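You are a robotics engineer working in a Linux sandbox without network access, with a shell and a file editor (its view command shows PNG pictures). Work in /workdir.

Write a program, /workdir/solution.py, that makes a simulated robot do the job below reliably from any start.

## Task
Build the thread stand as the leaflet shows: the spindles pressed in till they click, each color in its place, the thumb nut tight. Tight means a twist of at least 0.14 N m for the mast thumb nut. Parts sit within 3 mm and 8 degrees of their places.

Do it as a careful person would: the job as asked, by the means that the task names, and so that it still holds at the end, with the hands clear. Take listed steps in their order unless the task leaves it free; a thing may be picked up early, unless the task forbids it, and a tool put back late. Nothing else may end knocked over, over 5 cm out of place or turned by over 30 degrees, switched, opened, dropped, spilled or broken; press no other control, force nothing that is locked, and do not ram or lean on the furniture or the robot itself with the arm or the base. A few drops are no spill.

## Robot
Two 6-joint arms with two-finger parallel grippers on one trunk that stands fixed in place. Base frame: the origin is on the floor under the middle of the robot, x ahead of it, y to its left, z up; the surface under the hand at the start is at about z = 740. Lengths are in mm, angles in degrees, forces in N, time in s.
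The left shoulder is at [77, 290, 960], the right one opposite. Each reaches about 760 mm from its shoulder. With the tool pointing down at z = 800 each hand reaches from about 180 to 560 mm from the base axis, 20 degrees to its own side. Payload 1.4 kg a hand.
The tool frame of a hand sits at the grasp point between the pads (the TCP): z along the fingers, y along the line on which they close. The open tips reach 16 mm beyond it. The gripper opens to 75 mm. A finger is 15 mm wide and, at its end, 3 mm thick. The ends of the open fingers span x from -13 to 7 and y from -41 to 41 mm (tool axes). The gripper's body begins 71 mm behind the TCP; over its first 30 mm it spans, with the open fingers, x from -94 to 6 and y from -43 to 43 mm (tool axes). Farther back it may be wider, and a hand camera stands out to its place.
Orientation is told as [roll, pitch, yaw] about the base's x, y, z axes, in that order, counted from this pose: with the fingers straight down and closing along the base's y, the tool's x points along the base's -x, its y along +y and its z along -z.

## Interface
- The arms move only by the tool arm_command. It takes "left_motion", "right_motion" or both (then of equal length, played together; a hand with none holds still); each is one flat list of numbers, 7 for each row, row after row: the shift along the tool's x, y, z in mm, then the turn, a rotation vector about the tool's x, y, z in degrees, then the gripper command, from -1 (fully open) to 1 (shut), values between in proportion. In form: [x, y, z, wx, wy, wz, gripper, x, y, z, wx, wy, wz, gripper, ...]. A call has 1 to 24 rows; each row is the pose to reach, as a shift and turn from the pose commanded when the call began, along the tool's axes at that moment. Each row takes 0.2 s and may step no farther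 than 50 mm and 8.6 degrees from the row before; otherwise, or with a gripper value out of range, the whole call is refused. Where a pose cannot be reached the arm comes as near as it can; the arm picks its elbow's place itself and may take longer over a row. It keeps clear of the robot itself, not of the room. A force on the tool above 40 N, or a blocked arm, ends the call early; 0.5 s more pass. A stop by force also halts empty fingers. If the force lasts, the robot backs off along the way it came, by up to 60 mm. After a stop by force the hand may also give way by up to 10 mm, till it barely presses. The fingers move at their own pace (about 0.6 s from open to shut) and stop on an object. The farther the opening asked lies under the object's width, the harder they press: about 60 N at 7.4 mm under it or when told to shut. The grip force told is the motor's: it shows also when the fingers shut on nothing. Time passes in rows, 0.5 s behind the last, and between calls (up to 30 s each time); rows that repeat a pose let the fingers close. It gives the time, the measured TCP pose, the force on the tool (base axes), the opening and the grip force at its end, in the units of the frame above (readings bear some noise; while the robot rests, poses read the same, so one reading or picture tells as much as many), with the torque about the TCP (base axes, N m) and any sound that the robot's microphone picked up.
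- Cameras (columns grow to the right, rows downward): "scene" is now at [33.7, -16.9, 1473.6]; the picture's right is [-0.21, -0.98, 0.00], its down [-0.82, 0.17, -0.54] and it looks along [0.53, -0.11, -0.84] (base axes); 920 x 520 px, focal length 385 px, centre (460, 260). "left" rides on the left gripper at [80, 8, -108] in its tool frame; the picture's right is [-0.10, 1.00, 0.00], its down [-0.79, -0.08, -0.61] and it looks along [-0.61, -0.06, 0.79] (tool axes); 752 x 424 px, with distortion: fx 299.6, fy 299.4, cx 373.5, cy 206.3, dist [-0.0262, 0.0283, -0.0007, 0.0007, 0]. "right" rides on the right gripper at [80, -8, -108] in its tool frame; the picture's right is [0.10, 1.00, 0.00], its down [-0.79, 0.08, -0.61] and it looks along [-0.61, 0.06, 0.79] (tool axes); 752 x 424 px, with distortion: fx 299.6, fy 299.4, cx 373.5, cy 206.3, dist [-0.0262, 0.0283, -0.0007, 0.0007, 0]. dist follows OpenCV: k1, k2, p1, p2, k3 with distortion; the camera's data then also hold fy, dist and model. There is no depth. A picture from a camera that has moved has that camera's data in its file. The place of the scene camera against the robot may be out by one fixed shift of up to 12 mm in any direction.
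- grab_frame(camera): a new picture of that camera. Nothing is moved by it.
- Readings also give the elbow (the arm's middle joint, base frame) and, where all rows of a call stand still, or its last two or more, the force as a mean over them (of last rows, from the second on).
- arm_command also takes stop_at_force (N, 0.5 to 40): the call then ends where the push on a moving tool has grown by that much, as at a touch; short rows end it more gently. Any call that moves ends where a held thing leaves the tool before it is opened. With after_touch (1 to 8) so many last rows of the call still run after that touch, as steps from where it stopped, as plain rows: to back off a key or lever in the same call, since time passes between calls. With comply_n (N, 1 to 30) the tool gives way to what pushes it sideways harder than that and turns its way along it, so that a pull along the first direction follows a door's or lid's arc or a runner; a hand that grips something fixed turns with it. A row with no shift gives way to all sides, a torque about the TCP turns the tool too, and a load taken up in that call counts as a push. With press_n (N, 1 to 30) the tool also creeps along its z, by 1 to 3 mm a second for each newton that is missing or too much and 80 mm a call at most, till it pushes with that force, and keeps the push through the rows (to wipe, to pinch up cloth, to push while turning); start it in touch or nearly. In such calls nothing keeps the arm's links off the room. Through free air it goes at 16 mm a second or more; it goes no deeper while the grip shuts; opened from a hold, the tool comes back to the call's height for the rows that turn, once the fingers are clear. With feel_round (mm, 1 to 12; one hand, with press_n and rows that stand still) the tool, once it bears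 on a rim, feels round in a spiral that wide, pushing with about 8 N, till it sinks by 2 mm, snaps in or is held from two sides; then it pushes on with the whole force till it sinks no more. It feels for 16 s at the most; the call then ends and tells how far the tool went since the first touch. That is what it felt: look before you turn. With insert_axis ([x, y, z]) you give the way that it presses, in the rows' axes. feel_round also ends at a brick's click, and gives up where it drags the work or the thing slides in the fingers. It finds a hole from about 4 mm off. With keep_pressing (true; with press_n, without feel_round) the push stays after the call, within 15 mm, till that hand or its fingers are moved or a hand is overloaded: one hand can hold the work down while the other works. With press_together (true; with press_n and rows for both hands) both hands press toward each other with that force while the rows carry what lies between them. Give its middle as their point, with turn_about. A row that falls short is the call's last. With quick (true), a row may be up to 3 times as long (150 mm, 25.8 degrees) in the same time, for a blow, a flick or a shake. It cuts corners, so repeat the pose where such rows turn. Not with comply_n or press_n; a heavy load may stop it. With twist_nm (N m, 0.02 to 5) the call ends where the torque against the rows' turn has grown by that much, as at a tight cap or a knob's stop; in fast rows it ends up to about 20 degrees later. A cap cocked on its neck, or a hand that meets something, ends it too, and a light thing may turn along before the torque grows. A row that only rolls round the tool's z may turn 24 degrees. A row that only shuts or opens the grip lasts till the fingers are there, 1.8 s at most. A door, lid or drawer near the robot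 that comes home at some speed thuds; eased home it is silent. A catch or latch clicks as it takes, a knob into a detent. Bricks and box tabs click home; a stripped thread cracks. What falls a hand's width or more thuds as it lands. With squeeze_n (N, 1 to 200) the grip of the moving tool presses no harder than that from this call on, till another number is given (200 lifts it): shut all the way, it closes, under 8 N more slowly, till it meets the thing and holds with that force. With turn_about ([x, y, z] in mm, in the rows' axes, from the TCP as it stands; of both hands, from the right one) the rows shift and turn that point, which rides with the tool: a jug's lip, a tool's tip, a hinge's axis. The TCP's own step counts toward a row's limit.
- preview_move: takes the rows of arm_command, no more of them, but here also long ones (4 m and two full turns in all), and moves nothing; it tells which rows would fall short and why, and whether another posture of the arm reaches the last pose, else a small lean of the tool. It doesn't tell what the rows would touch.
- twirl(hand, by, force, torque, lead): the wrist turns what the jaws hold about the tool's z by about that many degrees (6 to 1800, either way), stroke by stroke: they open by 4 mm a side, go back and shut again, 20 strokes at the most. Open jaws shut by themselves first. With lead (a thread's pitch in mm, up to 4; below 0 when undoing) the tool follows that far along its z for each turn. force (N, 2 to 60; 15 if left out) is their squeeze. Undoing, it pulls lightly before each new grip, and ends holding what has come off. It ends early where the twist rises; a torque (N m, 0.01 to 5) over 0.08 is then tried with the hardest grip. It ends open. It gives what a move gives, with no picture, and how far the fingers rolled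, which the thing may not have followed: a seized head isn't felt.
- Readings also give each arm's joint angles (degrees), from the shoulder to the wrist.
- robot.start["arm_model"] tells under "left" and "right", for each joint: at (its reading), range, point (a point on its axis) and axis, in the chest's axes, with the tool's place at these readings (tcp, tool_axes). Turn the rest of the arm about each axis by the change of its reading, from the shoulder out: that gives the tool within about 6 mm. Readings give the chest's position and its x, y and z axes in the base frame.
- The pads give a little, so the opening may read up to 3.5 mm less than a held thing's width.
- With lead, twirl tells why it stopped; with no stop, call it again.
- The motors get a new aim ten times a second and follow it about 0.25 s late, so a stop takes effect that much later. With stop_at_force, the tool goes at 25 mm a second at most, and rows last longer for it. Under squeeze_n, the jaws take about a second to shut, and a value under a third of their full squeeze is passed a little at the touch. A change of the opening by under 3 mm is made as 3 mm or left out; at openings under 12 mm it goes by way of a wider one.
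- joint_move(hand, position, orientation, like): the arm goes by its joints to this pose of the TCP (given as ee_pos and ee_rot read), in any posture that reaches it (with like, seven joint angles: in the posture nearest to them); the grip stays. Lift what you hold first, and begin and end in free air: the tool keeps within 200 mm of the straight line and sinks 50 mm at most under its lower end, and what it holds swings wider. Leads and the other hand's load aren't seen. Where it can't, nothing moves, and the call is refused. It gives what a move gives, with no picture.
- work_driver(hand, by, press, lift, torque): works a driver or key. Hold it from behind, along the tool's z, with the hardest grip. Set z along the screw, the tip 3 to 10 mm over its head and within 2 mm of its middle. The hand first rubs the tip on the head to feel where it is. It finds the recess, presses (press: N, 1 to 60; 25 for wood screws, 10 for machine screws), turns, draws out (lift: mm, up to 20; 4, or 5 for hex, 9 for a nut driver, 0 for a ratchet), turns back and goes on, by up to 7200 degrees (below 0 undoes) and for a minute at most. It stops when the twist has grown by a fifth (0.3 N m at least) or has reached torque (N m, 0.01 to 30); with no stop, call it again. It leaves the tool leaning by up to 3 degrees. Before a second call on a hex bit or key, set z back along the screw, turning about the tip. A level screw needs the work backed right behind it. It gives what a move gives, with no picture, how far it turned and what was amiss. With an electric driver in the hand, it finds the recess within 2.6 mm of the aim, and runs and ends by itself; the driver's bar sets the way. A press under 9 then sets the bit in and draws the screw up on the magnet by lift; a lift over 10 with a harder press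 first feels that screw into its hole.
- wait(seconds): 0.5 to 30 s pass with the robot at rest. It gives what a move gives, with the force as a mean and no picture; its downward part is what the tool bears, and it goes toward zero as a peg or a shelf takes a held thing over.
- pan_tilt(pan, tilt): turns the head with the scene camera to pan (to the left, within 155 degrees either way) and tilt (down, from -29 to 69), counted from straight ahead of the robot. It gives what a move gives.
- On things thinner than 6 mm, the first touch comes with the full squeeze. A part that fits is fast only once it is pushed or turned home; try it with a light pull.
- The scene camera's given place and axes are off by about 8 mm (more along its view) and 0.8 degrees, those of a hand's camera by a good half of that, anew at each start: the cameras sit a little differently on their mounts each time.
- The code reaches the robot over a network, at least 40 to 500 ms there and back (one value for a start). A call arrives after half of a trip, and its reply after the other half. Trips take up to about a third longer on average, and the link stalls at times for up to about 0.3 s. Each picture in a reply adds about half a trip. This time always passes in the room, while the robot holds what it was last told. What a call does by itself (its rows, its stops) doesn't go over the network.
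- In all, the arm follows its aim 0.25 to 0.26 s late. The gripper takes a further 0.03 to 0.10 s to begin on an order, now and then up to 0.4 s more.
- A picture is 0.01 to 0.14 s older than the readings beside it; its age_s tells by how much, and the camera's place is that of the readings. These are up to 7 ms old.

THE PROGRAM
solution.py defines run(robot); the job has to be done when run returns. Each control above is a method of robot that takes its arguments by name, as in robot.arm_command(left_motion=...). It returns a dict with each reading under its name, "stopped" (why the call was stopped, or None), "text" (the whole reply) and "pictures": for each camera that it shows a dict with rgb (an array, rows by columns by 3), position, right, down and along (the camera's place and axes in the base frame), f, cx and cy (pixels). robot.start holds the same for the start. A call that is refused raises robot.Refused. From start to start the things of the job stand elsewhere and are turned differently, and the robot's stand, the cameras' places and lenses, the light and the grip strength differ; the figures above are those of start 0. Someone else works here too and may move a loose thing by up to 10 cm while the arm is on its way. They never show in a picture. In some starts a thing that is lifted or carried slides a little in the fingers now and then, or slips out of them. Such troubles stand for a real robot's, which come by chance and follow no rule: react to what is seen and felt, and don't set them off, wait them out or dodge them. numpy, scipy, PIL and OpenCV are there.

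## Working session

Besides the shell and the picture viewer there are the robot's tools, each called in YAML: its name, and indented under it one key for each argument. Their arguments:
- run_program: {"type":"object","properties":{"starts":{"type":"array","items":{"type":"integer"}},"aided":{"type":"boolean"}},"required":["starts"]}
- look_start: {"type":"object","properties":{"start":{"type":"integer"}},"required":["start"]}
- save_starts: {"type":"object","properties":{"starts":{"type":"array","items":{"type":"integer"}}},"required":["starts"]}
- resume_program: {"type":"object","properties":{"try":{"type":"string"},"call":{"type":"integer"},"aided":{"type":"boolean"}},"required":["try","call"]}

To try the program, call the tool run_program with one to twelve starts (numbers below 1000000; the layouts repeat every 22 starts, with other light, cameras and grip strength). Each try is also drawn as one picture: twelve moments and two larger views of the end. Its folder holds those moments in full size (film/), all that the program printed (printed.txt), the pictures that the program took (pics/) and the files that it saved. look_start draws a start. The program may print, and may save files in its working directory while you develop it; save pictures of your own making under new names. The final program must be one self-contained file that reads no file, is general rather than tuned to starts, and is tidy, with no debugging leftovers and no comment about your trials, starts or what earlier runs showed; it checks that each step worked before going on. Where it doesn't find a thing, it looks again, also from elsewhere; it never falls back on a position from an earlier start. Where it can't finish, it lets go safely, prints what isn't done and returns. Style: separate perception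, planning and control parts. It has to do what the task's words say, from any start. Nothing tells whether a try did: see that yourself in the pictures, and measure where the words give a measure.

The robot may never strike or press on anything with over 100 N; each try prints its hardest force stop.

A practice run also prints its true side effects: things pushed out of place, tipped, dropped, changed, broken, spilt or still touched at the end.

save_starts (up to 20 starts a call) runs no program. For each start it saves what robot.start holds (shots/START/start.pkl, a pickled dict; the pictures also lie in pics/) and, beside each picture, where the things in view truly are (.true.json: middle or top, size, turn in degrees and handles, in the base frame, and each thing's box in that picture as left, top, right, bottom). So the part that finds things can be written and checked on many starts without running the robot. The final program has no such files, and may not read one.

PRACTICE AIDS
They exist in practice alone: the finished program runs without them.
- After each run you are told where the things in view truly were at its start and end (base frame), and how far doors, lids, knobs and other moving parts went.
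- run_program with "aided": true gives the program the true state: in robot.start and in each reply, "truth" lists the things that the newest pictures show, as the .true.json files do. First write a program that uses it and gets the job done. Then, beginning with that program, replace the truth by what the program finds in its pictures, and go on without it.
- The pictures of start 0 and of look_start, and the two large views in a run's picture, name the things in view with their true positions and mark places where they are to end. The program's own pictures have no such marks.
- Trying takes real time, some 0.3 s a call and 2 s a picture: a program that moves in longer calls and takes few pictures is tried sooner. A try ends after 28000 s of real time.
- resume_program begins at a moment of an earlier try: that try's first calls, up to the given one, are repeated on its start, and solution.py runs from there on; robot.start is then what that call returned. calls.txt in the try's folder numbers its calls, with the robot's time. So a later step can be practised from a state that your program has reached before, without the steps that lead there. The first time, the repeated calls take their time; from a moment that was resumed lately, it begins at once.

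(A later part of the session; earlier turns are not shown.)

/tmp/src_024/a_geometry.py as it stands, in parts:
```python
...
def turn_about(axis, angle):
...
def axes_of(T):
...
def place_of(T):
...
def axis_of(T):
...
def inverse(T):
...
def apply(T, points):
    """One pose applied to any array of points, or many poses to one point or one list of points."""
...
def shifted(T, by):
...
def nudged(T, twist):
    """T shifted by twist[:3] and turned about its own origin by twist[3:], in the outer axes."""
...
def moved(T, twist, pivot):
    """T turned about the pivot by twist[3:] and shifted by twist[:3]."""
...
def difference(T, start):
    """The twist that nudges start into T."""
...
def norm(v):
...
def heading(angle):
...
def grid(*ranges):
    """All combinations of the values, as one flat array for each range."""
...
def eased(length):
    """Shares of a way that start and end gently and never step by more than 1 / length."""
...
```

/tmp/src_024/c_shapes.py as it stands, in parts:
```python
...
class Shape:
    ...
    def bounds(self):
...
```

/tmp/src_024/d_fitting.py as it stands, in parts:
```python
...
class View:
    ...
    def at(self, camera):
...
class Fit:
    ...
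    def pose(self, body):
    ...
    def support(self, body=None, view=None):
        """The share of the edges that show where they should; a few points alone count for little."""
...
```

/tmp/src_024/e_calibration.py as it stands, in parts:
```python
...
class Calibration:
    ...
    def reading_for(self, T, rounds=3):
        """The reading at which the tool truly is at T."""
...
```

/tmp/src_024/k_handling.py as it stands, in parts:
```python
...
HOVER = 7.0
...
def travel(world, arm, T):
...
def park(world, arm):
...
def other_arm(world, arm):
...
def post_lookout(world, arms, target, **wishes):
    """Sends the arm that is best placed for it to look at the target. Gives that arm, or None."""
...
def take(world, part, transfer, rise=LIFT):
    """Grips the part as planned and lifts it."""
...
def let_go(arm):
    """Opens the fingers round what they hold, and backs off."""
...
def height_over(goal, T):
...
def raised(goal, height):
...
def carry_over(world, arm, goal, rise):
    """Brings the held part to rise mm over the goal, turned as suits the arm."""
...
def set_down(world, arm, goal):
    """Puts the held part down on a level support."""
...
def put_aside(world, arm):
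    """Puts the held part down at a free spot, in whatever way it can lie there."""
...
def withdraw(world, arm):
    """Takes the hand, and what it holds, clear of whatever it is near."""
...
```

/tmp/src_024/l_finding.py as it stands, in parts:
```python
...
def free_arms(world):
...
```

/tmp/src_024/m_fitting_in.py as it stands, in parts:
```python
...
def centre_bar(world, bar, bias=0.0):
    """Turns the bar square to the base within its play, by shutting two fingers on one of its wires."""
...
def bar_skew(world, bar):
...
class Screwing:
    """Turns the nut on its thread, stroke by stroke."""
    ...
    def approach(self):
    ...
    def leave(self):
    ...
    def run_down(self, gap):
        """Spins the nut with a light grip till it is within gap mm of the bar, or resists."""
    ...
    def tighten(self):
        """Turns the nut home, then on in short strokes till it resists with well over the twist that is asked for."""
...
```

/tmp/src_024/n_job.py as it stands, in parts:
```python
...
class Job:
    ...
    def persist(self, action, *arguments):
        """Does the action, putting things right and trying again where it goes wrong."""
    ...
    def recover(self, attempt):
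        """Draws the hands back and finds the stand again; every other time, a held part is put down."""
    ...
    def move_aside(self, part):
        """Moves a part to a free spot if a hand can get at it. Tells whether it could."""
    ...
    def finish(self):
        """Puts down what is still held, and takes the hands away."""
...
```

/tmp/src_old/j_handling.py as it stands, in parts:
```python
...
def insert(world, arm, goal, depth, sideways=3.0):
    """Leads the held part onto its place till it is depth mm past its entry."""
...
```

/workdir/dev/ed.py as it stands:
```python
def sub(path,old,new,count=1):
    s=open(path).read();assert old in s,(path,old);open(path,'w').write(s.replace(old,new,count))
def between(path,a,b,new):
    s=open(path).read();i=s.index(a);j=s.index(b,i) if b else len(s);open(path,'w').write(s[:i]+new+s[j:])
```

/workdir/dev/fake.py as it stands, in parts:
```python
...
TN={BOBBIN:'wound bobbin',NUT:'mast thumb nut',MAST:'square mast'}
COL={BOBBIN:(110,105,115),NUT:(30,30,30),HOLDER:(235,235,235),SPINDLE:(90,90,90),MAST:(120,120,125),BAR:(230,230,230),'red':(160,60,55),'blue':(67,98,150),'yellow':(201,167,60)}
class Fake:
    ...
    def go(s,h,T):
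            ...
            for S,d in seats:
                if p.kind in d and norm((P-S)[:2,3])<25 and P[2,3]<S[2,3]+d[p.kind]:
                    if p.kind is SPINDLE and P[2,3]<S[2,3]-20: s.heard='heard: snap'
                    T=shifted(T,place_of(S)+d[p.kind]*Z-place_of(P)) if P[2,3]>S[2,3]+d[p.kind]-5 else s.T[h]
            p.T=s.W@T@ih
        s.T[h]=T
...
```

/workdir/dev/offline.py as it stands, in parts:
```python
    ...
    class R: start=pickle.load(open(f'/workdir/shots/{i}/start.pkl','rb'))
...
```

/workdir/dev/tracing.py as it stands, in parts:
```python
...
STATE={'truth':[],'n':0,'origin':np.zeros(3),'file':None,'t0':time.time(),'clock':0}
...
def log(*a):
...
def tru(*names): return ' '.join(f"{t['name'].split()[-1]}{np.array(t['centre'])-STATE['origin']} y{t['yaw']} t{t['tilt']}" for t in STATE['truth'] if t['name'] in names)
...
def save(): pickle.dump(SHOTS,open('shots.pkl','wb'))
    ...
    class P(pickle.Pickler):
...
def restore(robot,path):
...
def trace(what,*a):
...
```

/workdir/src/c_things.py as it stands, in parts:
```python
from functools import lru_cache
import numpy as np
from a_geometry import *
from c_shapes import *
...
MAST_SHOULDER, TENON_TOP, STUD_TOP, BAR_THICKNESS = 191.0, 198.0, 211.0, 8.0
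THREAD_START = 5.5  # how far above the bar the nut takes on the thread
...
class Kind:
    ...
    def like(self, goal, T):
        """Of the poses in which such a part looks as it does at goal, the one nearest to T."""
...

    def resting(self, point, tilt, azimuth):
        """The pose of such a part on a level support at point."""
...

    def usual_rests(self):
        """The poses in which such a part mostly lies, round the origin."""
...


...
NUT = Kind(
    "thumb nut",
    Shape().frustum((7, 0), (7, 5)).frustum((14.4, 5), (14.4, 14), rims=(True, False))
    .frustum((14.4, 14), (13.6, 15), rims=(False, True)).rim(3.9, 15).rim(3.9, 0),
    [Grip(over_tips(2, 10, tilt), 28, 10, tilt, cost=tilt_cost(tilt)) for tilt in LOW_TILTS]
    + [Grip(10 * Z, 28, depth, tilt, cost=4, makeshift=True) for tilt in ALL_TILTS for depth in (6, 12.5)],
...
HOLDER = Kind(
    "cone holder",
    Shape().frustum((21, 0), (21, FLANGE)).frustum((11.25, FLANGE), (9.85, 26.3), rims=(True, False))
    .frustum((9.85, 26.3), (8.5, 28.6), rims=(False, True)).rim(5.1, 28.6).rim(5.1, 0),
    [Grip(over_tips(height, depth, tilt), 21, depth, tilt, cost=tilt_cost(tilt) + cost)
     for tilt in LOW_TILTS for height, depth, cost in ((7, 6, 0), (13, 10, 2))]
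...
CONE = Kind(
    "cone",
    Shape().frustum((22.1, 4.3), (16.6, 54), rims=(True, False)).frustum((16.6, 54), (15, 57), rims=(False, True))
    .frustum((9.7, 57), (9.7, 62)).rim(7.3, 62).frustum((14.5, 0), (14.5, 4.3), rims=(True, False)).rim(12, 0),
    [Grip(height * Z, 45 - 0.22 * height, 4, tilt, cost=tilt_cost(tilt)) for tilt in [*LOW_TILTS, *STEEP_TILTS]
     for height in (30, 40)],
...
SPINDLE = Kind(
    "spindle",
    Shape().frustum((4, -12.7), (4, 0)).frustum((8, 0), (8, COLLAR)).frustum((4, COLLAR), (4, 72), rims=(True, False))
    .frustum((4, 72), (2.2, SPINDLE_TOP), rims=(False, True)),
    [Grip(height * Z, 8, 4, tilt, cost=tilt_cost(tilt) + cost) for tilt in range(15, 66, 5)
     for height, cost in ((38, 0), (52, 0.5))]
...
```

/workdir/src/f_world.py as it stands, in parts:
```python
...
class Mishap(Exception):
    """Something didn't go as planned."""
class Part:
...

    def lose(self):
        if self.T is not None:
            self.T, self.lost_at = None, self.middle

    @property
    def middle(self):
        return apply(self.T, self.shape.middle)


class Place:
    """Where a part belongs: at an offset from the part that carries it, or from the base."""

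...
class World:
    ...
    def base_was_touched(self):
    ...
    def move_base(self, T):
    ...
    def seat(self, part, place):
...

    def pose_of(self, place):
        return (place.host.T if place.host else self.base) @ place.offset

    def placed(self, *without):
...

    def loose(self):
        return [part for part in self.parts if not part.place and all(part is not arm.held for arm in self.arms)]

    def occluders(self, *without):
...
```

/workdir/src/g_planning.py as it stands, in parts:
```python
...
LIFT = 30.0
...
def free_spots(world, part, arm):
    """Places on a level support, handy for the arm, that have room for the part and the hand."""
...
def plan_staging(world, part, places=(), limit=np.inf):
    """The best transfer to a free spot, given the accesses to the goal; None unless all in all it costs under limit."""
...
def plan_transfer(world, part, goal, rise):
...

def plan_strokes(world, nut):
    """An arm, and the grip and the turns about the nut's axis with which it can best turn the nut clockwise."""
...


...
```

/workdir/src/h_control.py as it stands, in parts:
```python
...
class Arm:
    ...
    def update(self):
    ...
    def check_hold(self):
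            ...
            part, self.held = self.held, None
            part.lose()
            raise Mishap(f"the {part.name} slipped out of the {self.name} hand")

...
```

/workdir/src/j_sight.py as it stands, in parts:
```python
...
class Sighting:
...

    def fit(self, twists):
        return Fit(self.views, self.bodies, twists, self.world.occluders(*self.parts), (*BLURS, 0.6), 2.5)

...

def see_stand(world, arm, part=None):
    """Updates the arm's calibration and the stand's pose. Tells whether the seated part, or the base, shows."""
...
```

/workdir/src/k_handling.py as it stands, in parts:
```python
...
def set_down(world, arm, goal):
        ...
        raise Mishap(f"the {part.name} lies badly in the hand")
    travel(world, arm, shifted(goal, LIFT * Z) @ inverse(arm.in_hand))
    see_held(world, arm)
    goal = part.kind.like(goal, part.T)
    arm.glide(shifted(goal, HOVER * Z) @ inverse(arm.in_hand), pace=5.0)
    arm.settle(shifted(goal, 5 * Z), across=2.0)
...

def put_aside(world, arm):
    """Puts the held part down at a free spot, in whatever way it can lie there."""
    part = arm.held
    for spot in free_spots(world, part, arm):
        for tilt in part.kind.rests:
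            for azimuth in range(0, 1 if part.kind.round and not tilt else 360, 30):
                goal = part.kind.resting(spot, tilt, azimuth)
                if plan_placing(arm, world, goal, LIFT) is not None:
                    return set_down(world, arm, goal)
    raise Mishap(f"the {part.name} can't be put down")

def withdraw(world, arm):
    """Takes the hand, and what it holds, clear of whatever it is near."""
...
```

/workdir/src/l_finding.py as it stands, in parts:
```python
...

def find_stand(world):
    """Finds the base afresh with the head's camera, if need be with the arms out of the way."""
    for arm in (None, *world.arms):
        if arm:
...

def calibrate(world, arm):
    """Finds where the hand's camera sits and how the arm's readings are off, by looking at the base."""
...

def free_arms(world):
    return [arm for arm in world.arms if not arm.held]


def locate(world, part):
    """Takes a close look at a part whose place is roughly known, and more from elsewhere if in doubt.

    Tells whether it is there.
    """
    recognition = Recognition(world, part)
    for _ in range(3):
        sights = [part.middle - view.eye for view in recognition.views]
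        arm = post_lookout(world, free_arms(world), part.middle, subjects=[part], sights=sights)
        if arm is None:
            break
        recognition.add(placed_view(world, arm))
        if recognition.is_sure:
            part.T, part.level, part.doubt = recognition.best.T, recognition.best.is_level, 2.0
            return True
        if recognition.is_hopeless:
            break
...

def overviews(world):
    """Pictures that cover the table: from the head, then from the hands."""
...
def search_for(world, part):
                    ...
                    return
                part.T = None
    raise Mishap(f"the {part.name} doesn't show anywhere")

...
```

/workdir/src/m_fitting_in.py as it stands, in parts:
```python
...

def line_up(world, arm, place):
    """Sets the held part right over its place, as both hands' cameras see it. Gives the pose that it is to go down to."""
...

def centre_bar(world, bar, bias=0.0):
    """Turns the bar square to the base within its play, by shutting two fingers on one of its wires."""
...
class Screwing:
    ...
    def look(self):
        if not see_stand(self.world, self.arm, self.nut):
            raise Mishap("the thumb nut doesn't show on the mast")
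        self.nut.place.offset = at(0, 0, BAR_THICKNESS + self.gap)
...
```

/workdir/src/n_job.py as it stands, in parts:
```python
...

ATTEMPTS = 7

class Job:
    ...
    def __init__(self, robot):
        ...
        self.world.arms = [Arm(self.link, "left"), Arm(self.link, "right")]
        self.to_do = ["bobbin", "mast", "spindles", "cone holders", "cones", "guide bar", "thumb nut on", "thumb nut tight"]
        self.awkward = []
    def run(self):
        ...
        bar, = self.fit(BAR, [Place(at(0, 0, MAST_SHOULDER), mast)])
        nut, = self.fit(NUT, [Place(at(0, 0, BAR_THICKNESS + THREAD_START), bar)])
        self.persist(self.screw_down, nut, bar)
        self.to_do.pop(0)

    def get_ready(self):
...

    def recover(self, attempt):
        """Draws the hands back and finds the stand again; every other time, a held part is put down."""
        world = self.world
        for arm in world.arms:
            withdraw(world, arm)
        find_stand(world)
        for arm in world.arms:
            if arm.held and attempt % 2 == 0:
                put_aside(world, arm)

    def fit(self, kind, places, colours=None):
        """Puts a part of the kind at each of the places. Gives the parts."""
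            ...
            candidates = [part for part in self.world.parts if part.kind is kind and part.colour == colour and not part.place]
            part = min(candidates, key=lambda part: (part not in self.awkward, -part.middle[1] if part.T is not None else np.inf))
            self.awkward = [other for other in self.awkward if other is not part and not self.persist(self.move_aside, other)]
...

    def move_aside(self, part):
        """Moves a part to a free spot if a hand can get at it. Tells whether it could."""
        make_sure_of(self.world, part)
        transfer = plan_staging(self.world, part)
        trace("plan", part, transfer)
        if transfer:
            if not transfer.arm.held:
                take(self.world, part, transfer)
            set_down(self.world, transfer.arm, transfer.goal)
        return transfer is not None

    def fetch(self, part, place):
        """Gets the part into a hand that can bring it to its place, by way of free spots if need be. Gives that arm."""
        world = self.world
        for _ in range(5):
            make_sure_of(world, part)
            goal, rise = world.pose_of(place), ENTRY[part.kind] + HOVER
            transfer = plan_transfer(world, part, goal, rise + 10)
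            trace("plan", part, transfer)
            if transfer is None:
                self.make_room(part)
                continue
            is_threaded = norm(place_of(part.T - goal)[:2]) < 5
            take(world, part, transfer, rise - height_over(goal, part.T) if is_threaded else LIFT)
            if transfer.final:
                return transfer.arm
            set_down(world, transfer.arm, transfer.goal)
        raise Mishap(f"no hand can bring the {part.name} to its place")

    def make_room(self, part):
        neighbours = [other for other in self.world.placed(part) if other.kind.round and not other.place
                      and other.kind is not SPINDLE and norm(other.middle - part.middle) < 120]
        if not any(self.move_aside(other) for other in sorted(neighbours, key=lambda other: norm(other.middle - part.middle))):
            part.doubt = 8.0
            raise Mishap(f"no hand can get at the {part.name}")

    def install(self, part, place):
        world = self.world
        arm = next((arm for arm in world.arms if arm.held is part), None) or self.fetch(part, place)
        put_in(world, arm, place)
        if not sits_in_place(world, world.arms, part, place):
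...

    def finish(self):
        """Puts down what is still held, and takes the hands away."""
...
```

```bash
cd /workdir; cat > /tmp/e2.py <<'E'
import sys;sys.path.insert(0,'dev')
from ed import *
p='src/f_world.py'
sub(p,'''    def lose(self):
        if self.T is not None:
            self.T, self.lost_at = None, self.middle
''','''    def lose(self):
        self.T, self.lost_at = None, self.whereabouts

    def suspect(self, T):
        """Takes the part to lie roughly at T."""
        self.T, self.level, self.doubt = T, True, 12.0

    @property
    def whereabouts(self):
        return self.lost_at if self.T is None else self.middle
''')
sub(p,'''    def loose(self):
        return [part for part in self.parts if not part.place and all(part is not arm.held for arm in self.arms)]
''','''    def holder_of(self, part):
        return next((arm for arm in self.arms if arm.held is part), None)
''')
sub(p,'''    def pose_of(self''','''    def unseat(self, part):
        part.place, part.doubt = None, 12.0
        self.seated.remove(part)

    def pose_of(self''')

p='src/k_handling.py'
sub(p,"import numpy as np\n","from contextlib import suppress\nimport numpy as np\n")
sub(p,'''    travel(world, arm, shifted(goal, LIFT * Z) @ inverse(arm.in_hand))
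    see_held(world, arm)
''','''    travel(world, arm, shifted(goal, LIFT * Z) @ inverse(arm.in_hand))
    with suppress(Mishap):
        see_held(world, arm)
''')
between(p,"def put_aside","def withdraw",'''def put_aside(world, arm):
    """Puts the held part down at a free spot, in whatever way it can lie there."""
    goal = plan_parting(arm, world)
    if goal is None:
        raise Mishap(f"the {arm.held.name} can't be put down")
    set_down(world, arm, goal)


''')
p='src/g_planning.py'
sub(p,'''def plan_strokes''','''def plan_parting(arm, world):
    """A pose at a free spot in which the arm can leave what it holds: at rest if that can be, else low over it; or None."""
    part, azimuths = arm.held, range(0, 360, 30)
    spots = free_spots(world, part, arm)
    goals = [part.kind.resting(spot, tilt, azimuth) for tilt in part.kind.rests for spot in spots
             for azimuth in azimuths[:1 if part.kind.round and not tilt else None]]
    goals += [part.kind.lying(spot + height * Z, turn_about(Z, azimuth) @ axes_of(part.T))
              for height in (0, 10, 25) for spot in spots for azimuth in azimuths]
    return next((goal for goal in goals if plan_placing(arm, world, goal, LIFT) is not None), None)


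def plan_strokes''')
p='src/c_things.py'
between(p,"    def resting(self","    def usual_rests",'''    def lying(self, point, R):
        """The pose of such a part, turned by R, on a level support at point."""
        lowest = (self.shape.samples @ R.T)[:, 2].min()
        return pose(R, np.array(point, float) - (R @ self.shape.middle) * (1, 1, 0) - lowest * Z)

    def resting(self, point, tilt, azimuth):
        return self.lying(point, turn_about(Z, azimuth) @ turn_about(Y, tilt))

''')

p='src/l_finding.py'
sub(p,"import numpy as np\n","from contextlib import suppress\nimport numpy as np\n")
between(p,"def find_stand","def calibrate",'''def free_arms(world):
    return [arm for arm in world.arms if not arm.held]


def clear_view(world):
    """A picture from the head with the free arms out of the way."""
    for arm in free_arms(world):
        park(world, arm)
    return world.head.view()


def find_stand(world, view):
    """Follows the base to where the head's picture shows it, if it has moved. Tells whether it shows."""
    T = find_base(view, world)
    if T is not None and (np.abs(difference(T, world.base)) > (2.5, 2.5, 2.5, 1.5, 1.5, 1.5)).any():
        world.move_base(T)
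    return T is not None


''')
sub(p,'''def free_arms(world):
    return [arm for arm in world.arms if not arm.held]


def locate''','def locate')
between(p,"def overviews",None,'''def leads(world, part):
    """Rough poses at which a lost part may lie: by what is new to the head's camera, by all it shows, then by the hands'."""
    view, last = clear_view(world), part.lost_at
    if part.backdrop:
        yield from Survey(view, world, part.backdrop).spots(part)[:3]
    yield from Survey(view, world).spots(part)[:3]
    targets = np.array([(0, 0, 0), (140, 0, 0), (-170, 0, 0), *zip(*grid((-120, 120), (-200, 200), 0)), (-40, 380, 0), (-40, -380, 0)])
    for target in [last * (1, 1, 0), *targets[np.argsort(norm(targets - last))]]:
        arm = post_lookout(world, free_arms(world), target * 1.0, distance=290.0)
        if arm:
            yield from Survey(placed_view(world, arm), world).spots(part)[:2]


def search_for(world, part):
    """Looks all over the table for a part that isn't where it was thought to be."""
    part.lose()
    tried = 2 * part.dead_ends
    for T in leads(world, part):
        middle = apply(T, part.shape.middle)
        if sum(norm(middle - other) < 10 + part.shape.radius / 3 for other in tried) < 1 + (len(tried) > 8):
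            tried.append(middle)
            part.suspect(T)
            if locate(world, part):
                return
            part.T = None
    raise Mishap(f"the {part.name} doesn't show anywhere")


def spot_parts(world, view):
    """Gives each part that has no pose yet a rough one, by the head's picture."""
    survey = Survey(view, world)
    for part in world.parts:
        part.backdrop = view
        if part.T is None:
            part.suspect(next(iter(survey.spots(part)), None))


def make_sure_of(world, part):
    if part.T is None or part.doubt > 2 and not locate(world, part):
        search_for(world, part)


def take_stock(world, *without):
    """Looks over the table from the head, and finds again what has been moved."""
    view = clear_view(world)
    if not find_stand(world, view) and not (post_lookout(world, world.arms[:1], place_of(world.base), distance=290.0)
                                            and see_stand(world, world.arms[0])):
        raise Mishap("the base doesn't show")
    loose = world.placed(*world.seated, *without)
    for part in loose:
        if seems_moved(view, part):
            trace("note", "moved?", part.name)
            part.doubt = 12.0
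    for part in loose:
        with suppress(Mishap):
            make_sure_of(world, part)
            part.backdrop = view
    return view


def is_found_in_place(world, part, place):
    """Whether a part that was last known to be close to its place sits in it, by a good look from both hands."""
    target = apply(world.pose_of(place), part.shape.middle)
    if norm((part.whereabouts - target)[:2]) > 30:
        return False
    arms, sights = [], []
    for arm in world.arms:
        if post_lookout(world, [arm], target, subjects=[part, place.host], sights=sights, elevation=40.0):
            arms.append(arm)
            sights.append(target - place_of(arm.tool @ arm.mount))
    return sits_in_place(world, arms, part, place)


def unseen_parts(world):
    """The seated parts that don't show in their places, from whichever side the hands look."""
    unseen = list(world.seated)
    for arm, height in ((arm, height) for height in (60, 160, 10) for arm in world.arms):
        target = apply(world.base, (20, 30 * arm.side, height))
        if unseen and post_lookout(world, [arm], target, subjects=world.seated, elevation=35.0, distance=225.0):
            shown = seen_in_place(world, arm)
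            unseen = [part for part in unseen if part not in shown]
            park(world, arm)
    return unseen
''')

p='src/m_fitting_in.py'
between(p,"def line_up","def centre_bar",'''def measure_held(world, arm, place, looks, is_posted):
    """Corrects where the held part is over its place, by its hand's camera and by the other's from up to so many sides."""
    part, helper = arm.held, other_arm(world, arm)
    foot = apply(world.pose_of(place), (part.kind.entry + HOVER + part.shape.bounds[0][2]) * Z)
    sighting, tried = HeldSighting(world, arm), [foot - place_of(arm.tool @ arm.mount)]
    for look in range(looks):
        if look or not is_posted:
            is_moved = post_lookout(world, [helper], foot, subjects=[part, place.host], sights=tried, elevation=35.0, distance=180.0)
            if look and not is_moved:
                break
        sighting.add_side_view(helper)
        tried = [*sighting.sights, foot - sighting.views[-1].eye]
        if sighting.doubt < 0.55:
            break
    sighting.conclude()
    trace("note", "measured", len(sighting.views), len(sighting.sights), round(sighting.doubt, 2))
    if looks > 1 and not sighting.sights:
        raise Mishap("the stand isn't where it was")


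def line_up(world, arm, place):
    """Sets the held part right over its place. Gives the pose that it is to go down to."""
    part, hover, goal = arm.held, arm.held.kind.entry + HOVER, world.pose_of(place)
    if norm(place_of(part.T - raised(goal, hover))) > 15:
        carry_over(world, arm, goal, hover + 10)
    for attempt in range(4):
        measure_held(world, arm, place, 3 if attempt else 1, attempt > 0)
        goal = part.kind.like(world.pose_of(place), part.T)
        miss = difference(raised(goal, hover), part.T)
        trace("line_up", arm, part, miss, "")
        arm.settle(raised(goal, hover))
        if attempt and norm(miss[:2]) < 3.5 and norm(miss[3:]) < 2.5:
            break
    return goal


def holding_at(arm, goal, height):
    """The tool's pose when the held part is so high over the goal."""
    return raised(goal, height) @ inverse(arm.in_hand)


def rubbing(arm, aim, force, radius, rounds):
    """Aims that press the held part down where this aim has it, and lead it round that place."""
    count = 8 * rounds + 1
    outward = np.minimum(np.linspace(0.6, 1, count), np.arange(count)[::-1])[:, None] * heading(45.0 * np.arange(count))
    return arm.loaded(shifted(aim, radius * outward), force * (0.4 * outward - Z))


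def tap_in(arm, goal, entry):
    """Lowers the held part onto an opening, in the middle and then round it, till it goes in. Else it lifts it off."""
    kind = arm.held.kind
    if height_over(goal, arm.lead) < entry - 2.5:
        return True
    arm.settle(raised(goal, entry + HOVER))
    spots = [np.zeros(3)] * 3 + list(1.1 * heading(np.arange(5) * 144)) + list(2.2 * heading(30 + np.arange(7) * 154))
    way = (place_of(raised(goal, entry - 1.5)) - place_of(arm.lead)) * (0.7, 0.7, 1)
    touching = nudged(arm.aim, difference(arm.calibration.reading_for(shifted(arm.tool, way)), arm.reading))
    above = arm.aim
    for tap, spot in enumerate(spots):
        descent = nudged(above, np.outer(eased(norm(place_of(touching - above)) / 3), difference(touching, above)))
        pressing = arm.loaded(touching, -kind.touch * np.outer((0.35, 0.7, 1), Z))
        arm.must_play(np.r_[[above], descent, pressing, rubbing(arm, touching, kind.touch, 1.0, min(tap, 1))])
        trace("bear", arm, goal)
        if height_over(goal, arm.lead) < entry - 2.5:
            return True
        landed = place_of(arm.lead) - place_of(raised(goal, height_over(goal, arm.lead)))
        touching = shifted(touching, 0.8 * (spot - landed))
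        above = shifted(touching, 6 * Z)
    arm.glide(holding_at(arm, goal, kind.entry + HOVER), pace=3.0)
    return False


def slide_home(arm, goal):
    """Lowers a part that has entered till it sits. Tells whether it does."""
    arm.glide(holding_at(arm, goal, -1.5), pace=6.0)
    trace("slid", arm, goal)
    for firmness in (1.0, 1.5, 2.0, 2.5):
        height = height_over(goal, arm.lead)
        if height < 1.5:
            break
        centre = arm.calibration.reading_for(holding_at(arm, goal, height - 1))
        arm.must_play(rubbing(arm, centre, firmness * arm.held.kind.touch, firmness, 2))
        trace("rub", arm, goal)
    return height_over(goal, arm.lead) < 3.0


def click_in(arm, goal):
    """Pushes the held part down its axis, harder each time, till it clicks. Tells whether it went home."""
    shares = np.r_[eased(7), 1, 1, 1, 1 - eased(4)]
    for force in (24, 30, 35):
        arm.link.heard.clear()
        stopped = arm.play(arm.loaded(arm.reading, -np.outer(np.maximum(shares * force, 3), axis_of(goal))))
        trace("pressed", arm, goal, stopped)
        if any("snap" in sound or "click" in sound for sound in arm.link.heard):
            return True
    return abs(height_over(goal, arm.lead)) < 1.5


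def put_in(world, arm, place):
    """Fits the held part to its place and lets go. A cone's wide mouth needs no feeling for."""
    part = arm.held
    for _ in range(2):
        goal = line_up(world, arm, place)
        world.base_was_touched()
        if part.kind is CONE or all(tap_in(arm, goal, entry) for entry in part.kind.entries):
            break
    else:
        raise Mishap(f"the {part.name} doesn't go in")
    if part.kind is SPINDLE and not click_in(arm, goal):
        raise Mishap("the spindle doesn't click")
    if part.kind is not SPINDLE and not slide_home(arm, goal):
        raise Mishap(f"the {part.name} sticks on its way in")
    let_go(arm)
    part.level, part.doubt = False, 12.0


''')
sub(p,'''            raise Mishap("the thumb nut doesn't show on the mast")''','''            self.world.unseat(self.nut)
            raise Mishap("the thumb nut doesn't show on the mast")''')

p='src/j_sight.py'
sub(p,'''def see_stand(''','''def seen_in_place(world, arm):
    """The seated parts that show in their places in a new picture."""
    sighting = Sighting(world, arm)
    fit = sighting.conclude()
    trace("note", "shown", [(part.name, round(fit.support(body), 2)) for part, body in sighting.parts.items()])
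    return [part for part, body in sighting.parts.items() if fit.support(body) > 0.25]


def see_stand(''')

p='src/n_job.py'
sub(p,"ATTEMPTS = 7","ATTEMPTS = 9")
sub(p,'''"thumb nut on", "thumb nut tight"]''','''"thumb nut"]''')
sub(p,'''        nut, = self.fit(NUT, [Place(at(0, 0, BAR_THICKNESS + THREAD_START), bar)])
        self.persist(self.screw_down, nut, bar)
        self.to_do.pop(0)
''','''        nut, = (part for part in world.parts if part.kind is NUT)
        self.persist(self.fasten, nut, Place(at(0, 0, BAR_THICKNESS + THREAD_START), bar))
        self.to_do = [f"check of the {part.name}" for part in self.persist(unseen_parts, world)
                      if part.kind is not HOLDER]
        if self.to_do:
            raise Mishap("not all parts show in their places")
''')
sub(p,'''        find_stand(world)
        spot_parts(world)
''','''        view = clear_view(world)
        find_stand(world, view)
        spot_parts(world, view)
''')
sub(p,'''                part.T = None
''','''                part.lose()
''')
between(p,"    def recover(self","    def fit(self",'''    def recover(self, attempt):
        """Draws the hands back and looks for the stand; every other time, a held part is put down."""
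        world = self.world
        for arm in world.arms:
            withdraw(world, arm)
        find_stand(world, clear_view(world))
        for arm in world.arms:
            if arm.held and attempt % 2 == 0:
                put_aside(world, arm)

''')
sub(p,"-part.middle[1] if part.T is not None else np.inf))","part.T is None, -part.whereabouts[1]))")
between(p,"    def move_aside(self","    def finish(self",'''    def move_aside(self, part):
        """Moves a part to a free spot if a hand can get at it. Tells whether it could."""
        world = self.world
        if world.holder_of(part):
            put_aside(world, world.holder_of(part))
            return True
        take_stock(world)
        make_sure_of(world, part)
        transfer = plan_staging(world, part)
        trace("plan", part, transfer)
        if transfer:
            take(world, part, transfer)
            set_down(world, transfer.arm, transfer.goal)
        return transfer is not None

    def fetch(self, part, place):
        """Gets the part into a hand that can bring it to its place, by way of free spots if need be."""
        world = self.world
        for _ in range(5):
            make_sure_of(world, part)
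            goal, rise = world.pose_of(place), part.kind.entry + HOVER
            transfer = plan_transfer(world, part, goal, rise + 10)
            trace("plan", part, transfer)
            if transfer is None:
                self.make_room(part)
                continue
            is_threaded = norm(place_of(part.T - goal)[:2]) < 5
            take(world, part, transfer, rise - height_over(goal, part.T) if is_threaded else LIFT)
            if transfer.final:
                return
            set_down(world, transfer.arm, transfer.goal)
        raise Mishap(f"no hand can bring the {part.name} to its place")

    def make_room(self, part):
        neighbours = [other for other in self.world.placed(part) if other.kind.round and not other.place
                      and other.kind is not SPINDLE and norm(other.middle - part.middle) < 120]
        if not any(self.move_aside(other) for other in sorted(neighbours, key=lambda other: norm(other.middle - part.middle))):
            part.dead_ends.append(part.middle)
            part.lose()
            raise Mishap(f"no hand can get at the {part.name}")

    def install(self, part, place):
        world = self.world
        if not world.holder_of(part):
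            view = take_stock(world, part)
            if is_found_in_place(world, part, place):
                return world.seat(part, place)
            if part.T is not None and part.level and seems_moved(view, part):
                part.doubt = 12.0
            self.fetch(part, place)
        arm = world.holder_of(part)
        put_in(world, arm, place)
        if not sits_in_place(world, [arm, other_arm(world, arm)], part, place):
            raise Mishap(f"the {part.name} doesn't sit in its place")
        world.seat(part, place)

    def fasten(self, nut, place):
        """Sets the nut on its thread, runs it down, and tightens it on the bar once that stands square."""
        world, bar = self.world, place.host
        if not nut.place:
            self.install(nut, place)
            trace("step", self, "nut on")
        screwing = Screwing(world, nut)
        screwing.approach()
        screwing.run_down(1.0)
        if abs(bar_skew(world, bar) - 1) > 1.5:
            screwing.leave()
            centre_bar(world, bar, 1.5)
            screwing.approach()
        trace("step", self, "run down")
        screwing.tighten()
        screwing.leave()

''')
E
python3 /tmp/e2.py; export OMP_NUM_THREADS=1 OPENBLAS_NUM_THREADS=1; timeout 550 python3 dev/fake.py 8 2>&1 | tail -20; grep "STEP\|MISHAP\|moved\|shown" /tmp/fake/log.txt | cut -c1-220
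```

```text
Stopped: the bobbin doesn't show anywhere. Not done: bobbin, mast, spindles, cone holders, cones, guide bar, thumb nut.
#108 MISHAP the bobbin doesn't show anywhere @ search_for < make_sure_of
#166 MISHAP the bobbin doesn't show anywhere @ search_for < make_sure_of
#226 MISHAP the bobbin doesn't show anywhere @ search_for < make_sure_of
#282 MISHAP the bobbin doesn't show anywhere @ search_for < make_sure_of
#344 MISHAP the bobbin doesn't show anywhere @ search_for < make_sure_of
#409 MISHAP the bobbin doesn't show anywhere @ search_for < make_sure_of
#465 MISHAP the bobbin doesn't show anywhere @ search_for < make_sure_of
#518 MISHAP the bobbin doesn't show anywhere @ search_for < make_sure_of
#571 MISHAP the bobbin doesn't show anywhere @ search_for < make_sure_of
```

```bash
cd /workdir; cat > /tmp/e3.py <<'E'
import sys;sys.path.insert(0,'dev')
from ed import *
sub('dev/fake.py',"BOBBIN:(110,105,115)","BOBBIN:(110,80,140)")
sub('src/l_finding.py','''    """The seated parts that don't show in their places, from whichever side the hands look."""
    unseen = list(world.seated)''','''    """The seated parts that don't show in their places from any side, but for those that the cones cover."""
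    unseen = [part for part in world.seated if part.kind not in (SPINDLE, HOLDER)]''')
sub('src/n_job.py','''for part in self.persist(unseen_parts, world)
                      if part.kind is not HOLDER]''','''for part in self.persist(unseen_parts, world)]''')
E
python3 /tmp/e3.py; export OMP_NUM_THREADS=1 OPENBLAS_NUM_THREADS=1; timeout 550 python3 dev/fake.py 8 2>&1 | tail -20; grep "STEP\|MISHAP\|moved\|shown" /tmp/fake/log.txt | cut -c1-220
```

```text
Stopped: the spindle doesn't show anywhere. Not done: spindles, cone holders, cones, guide bar, thumb nut.
#57 STEP ready clock 92.10000000000002 real 24 cpu 24
#90 STEP bobbin clock 143.20000000000005 real 28 cpu 28
#132 STEP mast clock 216.40000000000006 real 34 cpu 35
#162 MISHAP the spindle doesn't click @ put_in < install
#180 MISHAP the spindle doesn't click @ put_in < install
#287 MISHAP the spindle doesn't show anywhere @ search_for < make_sure_of < fetch < install
#378 MISHAP the spindle doesn't show anywhere @ search_for < make_sure_of < fetch < install
#469 MISHAP the spindle doesn't show anywhere @ search_for < make_sure_of < fetch < install
#563 MISHAP the spindle doesn't show anywhere @ search_for < make_sure_of < fetch < install
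#662 MISHAP the spindle doesn't show anywhere @ search_for < make_sure_of < fetch < install
#756 MISHAP the spindle doesn't show anywhere @ search_for < make_sure_of < fetch < install
#850 MISHAP the spindle doesn't show anywhere @ search_for < make_sure_of < fetch < install
```

```bash
cd /workdir; awk '/STEP mast/{f=1} f' /tmp/fake/log.txt | sed 's/  */ /g' | grep -v "look \|lookout" | head -50 | cut -c1-200
```

```text
#132 STEP mast clock 216.40000000000006 real 34 cpu 35
#137 base 0.6652866751379075 [-0.08 -0.51 0. -0. 0. -0.04]
#137 PLAN spindle [-31. 252. 47.] left final=True cost 0.0 az0 tilt35 lean0 hold az0 tilt35 lean0 to [-25. 75. 18.]
#140 fit spindle [38] 0.79/119 [ 0.4 -0.1 -0.1 -0. -0. -0. ] err[ 0.5 -0.1 -0.4] tilt 0.0/0 base [0.2 0.1 0. ]
#142 fit spindle [39] 0.80/127 [ 0.1 -0.1 -0. -0. 0. -0. ] err[ 0.5 -0.1 -0.4] tilt 0.0/0 base [0.2 0. 0. ]
#145 closed spindle w 7.0 g 0.0 off [-0.1 0.1 1.2 0. -0. -0.1]
#147 fit spindle [40] 0.76/123 [-0.3 0.1 0.4 0.1 0.2 0. ] err[ 0.5 -0.1 -0.4] tilt 0.3/0 base [0.2 0. 0. ]
#154 fit spindle [41, 42] 0.75/123 0.65/79 [-0.3 0.2 0.3 0.1 -0. 0. ] err[ 0. 0.2 -0.5] tilt 0.3/0 base [0.1 0.1 0. ]
#154 measured 2 2 0.42
#154 line_up spindle miss [ -1. -0.1 -10.8 0.1 0.3 -0. ] 
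#158 fit spindle [43, 44] 0.75/123 0.65/79 [-0.2 0.2 0.4 0.1 0.1 0. ] err[ 0.4 0. -0.5] tilt 0.1/0 base [0.1 0.2 0. ]
#158 measured 2 2 0.42
#158 line_up spindle miss [-0.2 0.1 -1.9 -0. -0.1 0. ] 
#159 bear off[-12.3 4.8 2.8 1. 2.6 -0. ] push[ 0. -0. -0.] F[0. 0. 0.] w7.0
#160 pressed off[-26.5 10.4 -7.6 2.2 5.5 -0.1] push[-0. -0. 0.] F[0. 0. 0.] w7.0 None
#161 pressed off[-39.1 15.3 -16.4 3.1 7.9 0. ] push[ 0. -0. -0.] F[0. 0. 0.] w7.0 None
#162 pressed off[-50.7 19.7 -24.1 3.9 10.1 0. ] push[-0. 0. 0.] F[0. 0. 0.] w7.0 None
#162 MISHAP the spindle doesn't click @ put_in < install
#166 base 0.6676842754454191 [-0.11 -0.62 0. 0. 0. 0.01]
#172 fit spindle [45, 46] 0.75/123 0.62/80 [-0.3 0.2 0.3 0. -0. 0. ] err[ 0.3 0. -0.2] tilt 0.3/0 base [0.1 0.1 0. ]
#172 measured 2 2 0.42
#172 line_up spindle miss [ -0.3 0.1 -10.2 0.1 0.3 -0. ] 
#176 fit spindle [47, 48] 0.75/123 0.65/79 [-0.3 0.2 0.4 0.1 0.1 0. ] err[0.3 0.1 0.4] tilt 0.1/0 base [0.1 0.1 0. ]
#176 measured 2 2 0.42
#176 line_up spindle miss [-0.2 -0. -1.7 -0. -0.1 -0. ] 
#177 bear off[-12.2 4.8 2.8 1. 2.5 -0. ] push[-0. 0. 0.] F[0. 0. 0.] w7.0
#178 pressed off[-26.5 10.3 -7.6 2.1 5.4 -0.1] push[-0. -0. 0.] F[0. 0. 0.] w7.0 None
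#179 pressed off[-39.1 15.3 -16.4 3.1 7.8 0. ] push[ 0. -0. -0.] F[0. 0. 0.] w7.0 None
#180 pressed off[-50.6 19.7 -24.1 3.9 10. 0. ] push[-0. 0. 0.] F[0. 0. 0.] w7.0 None
#180 MISHAP the spindle doesn't click @ put_in < install
#184 base 0.6650138314990243 [-0.12 -0.6 0. 0. -0. -0.02]
#187 fit spindle [49] 0.71/123 [ 0.1 0.3 0.4 0.2 0. -0. ] err[-3.1 -1.4 -3.5] tilt 10.8/11 base [0.1 0.1 0. ]
#193 set_down spindle err[-3.4 -1.1 -2.9] tilt 10.8/0
#197 base 0.6646586559777665 [-0.04 -0.5 0. 0. -0. -0.01]
#200 recognise spindle [50] sup [0.29] lvl True lead 0.85 ev 18 - [-149. -100. 29.] err[ 5.1 1.2 -2.9] tilt 10.7/0
#205 recognise spindle [51] sup [0.35] lvl False lead 0.20 ev 29 - [-125. -95. 16.] err[ 29.9 6. -15.9] tilt 124.1/0
#207 recognise spindle [51, 52] sup [0.28 0.1 ] lvl False lead 0.00 ev 0 - [-121. -97. 11.] err[ 33.6 3.5 -21.4] tilt 120.6/0
#210 recognise spindle [53] sup [0.28] lvl False lead 0.97 ev 13 - [-188. -89. -2.] err[-33.5 11.5 -34.1] tilt 88.2/0
#213 recognise spindle [54] sup [0.44] lvl False lead 0.12 ev 44 - [-144. -74. -0.] err[ 10. 26.7 -32. ] tilt 104.4/0
#215 recognise spindle [54, 55] sup [0.38 0.1 ] lvl True lead 0.02 ev 15 - [-142. -69. -4.] err[ 12.1 32.5 -36.2] tilt 93.1/0
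#217 recognise spindle [56] sup [0.32] lvl False lead 1.00 ev 6 - [138. 363. 2.] err[169.2 152.6 -45.1] tilt 126.2/0
#220 recognise spindle [56, 57] sup [0.31 0.03] lvl False lead 0.00 ev 0 - [139. 364. 1.] err[170.4 154.2 -45.6] tilt 126.7/0
#226 recognise spindle [59] sup [0.29] lvl False lead 0.14 ev 12 - [-151. -62. 3.] err[ 3.4 39.3 -28.9] tilt 106.5/0
#230 recognise spindle [61] sup [0.21] lvl False lead 1.00 ev 1 - [ 141. -128. 22.] err[295.7 -26.9 -9.7] tilt 136.5/0
#232 recognise spindle [62] sup [0.19] lvl True lead 0.00 ev 0 - [ -75. -209. -4.] err[ 79.8 -107.8 -36.5] tilt 93.0/0
#236 recognise spindle [64] sup [0.] lvl True lead 0.00 ev 0 - [196. -21. -4.] err[ 227.2 -189.5 -51.5] tilt 93.0/0
#238 recognise spindle [65] sup [0.] lvl True lead 0.00 ev 0 - [216. 9. -4.] err[ 247. -158.7 -51.5] tilt 93.0/0
#243 recognise spindle [67] sup [0.29] lvl False lead 0.18 ev 16 - [-166. -131. 2.] err[-11.4 -30.4 -30. ] tilt 102.0/0
#245 recognise spindle [68] sup [0.28] lvl False lead 0.66 ev 10 - [-167. -135. 2.] err[-12.5 -34. -30. ] tilt 108.2/0
#251 recognise spindle [70] sup [0.] lvl True lead 0.00 ev 0 - [150. 295. 7.] err[181.9 84.9 -40.5] tilt 93.0/0
```

```bash
cd /workdir; cat > /tmp/e3.py <<'E'
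import sys;sys.path.insert(0,'dev')
from ed import *
between('dev/fake.py',"                if p.kind in d and","            p.T=s.W@T@ih",'''                if p.kind in d and norm((p.T-S)[:2,3])<3 and P[2,3]<S[2,3]+d[p.kind]+p.kind.entry+(5.5 if p.kind is NUT else 0):
                    if p.kind is SPINDLE and P[2,3]<S[2,3]-8: s.heard='heard: snap'
                    G=p.kind.like(S,p.T);G[2,3]=max(P[2,3],S[2,3]+d[p.kind]+(5.5 if p.kind is NUT else 0));T=inverse(s.W)@G@inverse(ih)
''')
p='src/g_planning.py'
sub(p,'''def plan_parting(arm, world):
    """A pose at a free spot in which the arm can leave what it holds: at rest if that can be, else low over it; or None."""''','''def plan_parting(arm, world, is_urgent):
    """A pose at a free spot in which the arm can leave what it holds: at rest or, if need be, low over it; or None."""''')
sub(p,"for height in (0, 10, 25) for spot in spots for azimuth in azimuths]","for height in (0, 10, 25) for spot in spots for azimuth in azimuths if is_urgent]")
p='src/k_handling.py'
between(p,"def put_aside","def withdraw",'''def put_aside(world, arm, is_urgent=True):
    """Puts the held part down at a free spot. Unless that is urgent, it is kept if it can't be laid at rest."""
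    goal = plan_parting(arm, world, is_urgent)
    if goal is not None:
        set_down(world, arm, goal)
    elif is_urgent:
        raise Mishap(f"the {arm.held.name} can't be put down")


''')
sub('src/n_job.py',"                put_aside(world, arm)\n\n    def fit","                put_aside(world, arm, is_urgent=attempt > 2)\n\n    def fit")
E
python3 /tmp/e3.py; export OMP_NUM_THREADS=1 OPENBLAS_NUM_THREADS=1; timeout 550 python3 dev/fake.py 8 2>&1 | tail -20; grep "STEP\|MISHAP\|moved\|shown" /tmp/fake/log.txt | cut -c1-220
```

```text
Stopped: the thumb nut isn't where it was. Not done: thumb nut.
#57 STEP ready clock 92.10000000000002 real 22 cpu 23
#90 STEP bobbin clock 143.20000000000005 real 26 cpu 27
#131 STEP mast clock 215.50000000000009 real 33 cpu 33
#165 STEP spindle clock 273.1 real 38 cpu 38
#199 STEP spindle clock 330.5 real 44 cpu 44
#233 STEP spindle clock 386.9 real 50 cpu 50
#266 STEP cone holder clock 441.59999999999997 real 55 cpu 55
#299 STEP cone holder clock 493.4999999999999 real 61 cpu 61
#331 STEP cone holder clock 547.0999999999999 real 67 cpu 68
#363 STEP red cone clock 597.7000000000003 real 74 cpu 75
#395 STEP yellow cone clock 653.7000000000005 real 81 cpu 82
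#426 STEP blue cone clock 704.0000000000008 real 88 cpu 89
#463 STEP guide bar clock 765.1000000000008 real 93 cpu 93
#494 STEP nut on clock 815.600000000001 real 98 cpu 99
#556 MISHAP the thumb nut doesn't show on the mast @ look < run_down < fasten
#574 MISHAP the thumb nut isn't where it was @ take < fetch < install < fasten
#589 MISHAP the thumb nut isn't where it was @ take < fetch < install < fasten
#605 MISHAP the thumb nut isn't where it was @ take < fetch < install < fasten
#620 MISHAP the thumb nut isn't where it was @ take < fetch < install < fasten
#636 MISHAP the thumb nut isn't where it was @ take < fetch < install < fasten
#651 MISHAP the thumb nut isn't where it was @ take < fetch < install < fasten
#666 MISHAP the thumb nut isn't where it was @ take < fetch < install < fasten
#681 MISHAP the thumb nut isn't where it was @ take < fetch < install < fasten
```

```bash
cd /workdir; cat >> dev/tracing.py <<'E'
def resumed(robot,path,body):
    import n_job
    job=restore(robot,path)
    for p in job.world.parts:
        for k,v in dict(backdrop=None,lost_at=np.zeros(3),dead_ends=[]).items():
            if not hasattr(p,k): setattr(p,k,v)
    for a in job.world.arms: a.update()
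    try: body(job,job.world)
    except Exception: log(traceback.format_exc());print(traceback.format_exc())
    finally: log('END',STATE['clock']);save()
E
cat > solution.py <<'E'
import sys;sys.path[:0]=['/workdir/src','/workdir/dev']
from n_job import *
import tracing;from tracing import log
def body(job,w):
    bar=[p for p in w.parts if p.kind is BAR][0];mast=[p for p in w.parts if p.kind is MAST][0];place=Place(at(0,0,MAST_SHOULDER),mast)
    take_stock(w);job.fetch(bar,place);arm=w.holder_of(bar)
    for off in ((0,0),(1,0),(0,1),(-1,0),(0,-1),(0,0)):
        goal=shifted(line_up(w,arm,place),(*off,0));w.base_was_touched();log('TRY',off)
        ok=all(tap_in(arm,goal,e) for e in BAR.entries) and slide_home(arm,goal);log('RESULT',ok,tracing.tru('guide bar','square mast','thread stand base'))
        arm.glide(holding_at(arm,goal,27),pace=3.0)
def run(robot): tracing.resumed(robot,'/workdir/runs/024_start8/cp_491.pkl',body)
E
```

```text
(no output)
```

resume_program:
  try: "024_start8"
  call: 491
  aided: true

```text
start 8: the program ran to its end; ended at 1113 s after 149 calls; force stops 0; side effects: wj guide is still touched; picture: runs/026_start8/film.png
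truly, at the start (base frame, mm): cone holder middle [524.0, 312.0, 765.0], turned 128.0 degrees; red thread cone middle [444.0, -243.0, 780.0], turned -19.0 degrees; cone holder middle [516.0, 230.0, 765.0], turned -84.0 degrees; yellow thread cone middle [598.0, -253.0, 780.0], turned 37.0 degrees; cone holder middle [567.0, 416.0, 765.0], turned -47.0 degrees; blue thread cone middle [447.0, -315.0, 769.0], turned 99.0 degrees; square mast middle [588.0, 265.0, 765.0], turned 46.0 degrees; guide bar middle [577.0, -120.0, 763.0], turned -90.0 degrees; wound bobbin middle [603.0, -5.0, 757.0], turned -20.0 degrees; spindle middle [423.0, 332.0, 797.0], turned -90.0 degrees; spindle middle [423.0, 290.0, 797.0], turned -90.0 degrees; spindle middle [423.0, 248.0, 797.0], turned -90.0 degrees; mast thumb nut middle [394.0, -164.0, 758.0], turned -23.0 degrees; thread stand base middle [455.0, 80.0, 771.0], turned -90.0 degrees; thread stand parts board middle [508.0, 80.0, 753.0], turned -90.0 degrees
truly, at the end (base frame, mm): red thread cone middle [425.0, 154.0, 807.0], turned 21.0 degrees; yellow thread cone middle [426.0, 79.0, 807.0], turned 50.0 degrees; blue thread cone middle [426.0, 4.0, 807.0], turned -156.0 degrees; square mast middle [491.0, 80.0, 866.0], turned 0.0 degrees; guide bar middle [459.0, 81.0, 976.0], turned -90.0 degrees; wound bobbin middle [491.0, 0.0, 779.0], turned 10.0 degrees; mast thumb nut middle [394.0, -164.0, 758.0], turned -23.0 degrees; thread stand base middle [452.0, 80.0, 771.0], turned -90.0 degrees; thread stand parts board middle [508.0, 80.0, 753.0], turned -90.0 degrees
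truly, parts that move: jar sealer head slides from 0 (shut) to 36 (open) mm: 0.2 at the start, 0.2 to 0.2 on the way, 0.2 at the end
```

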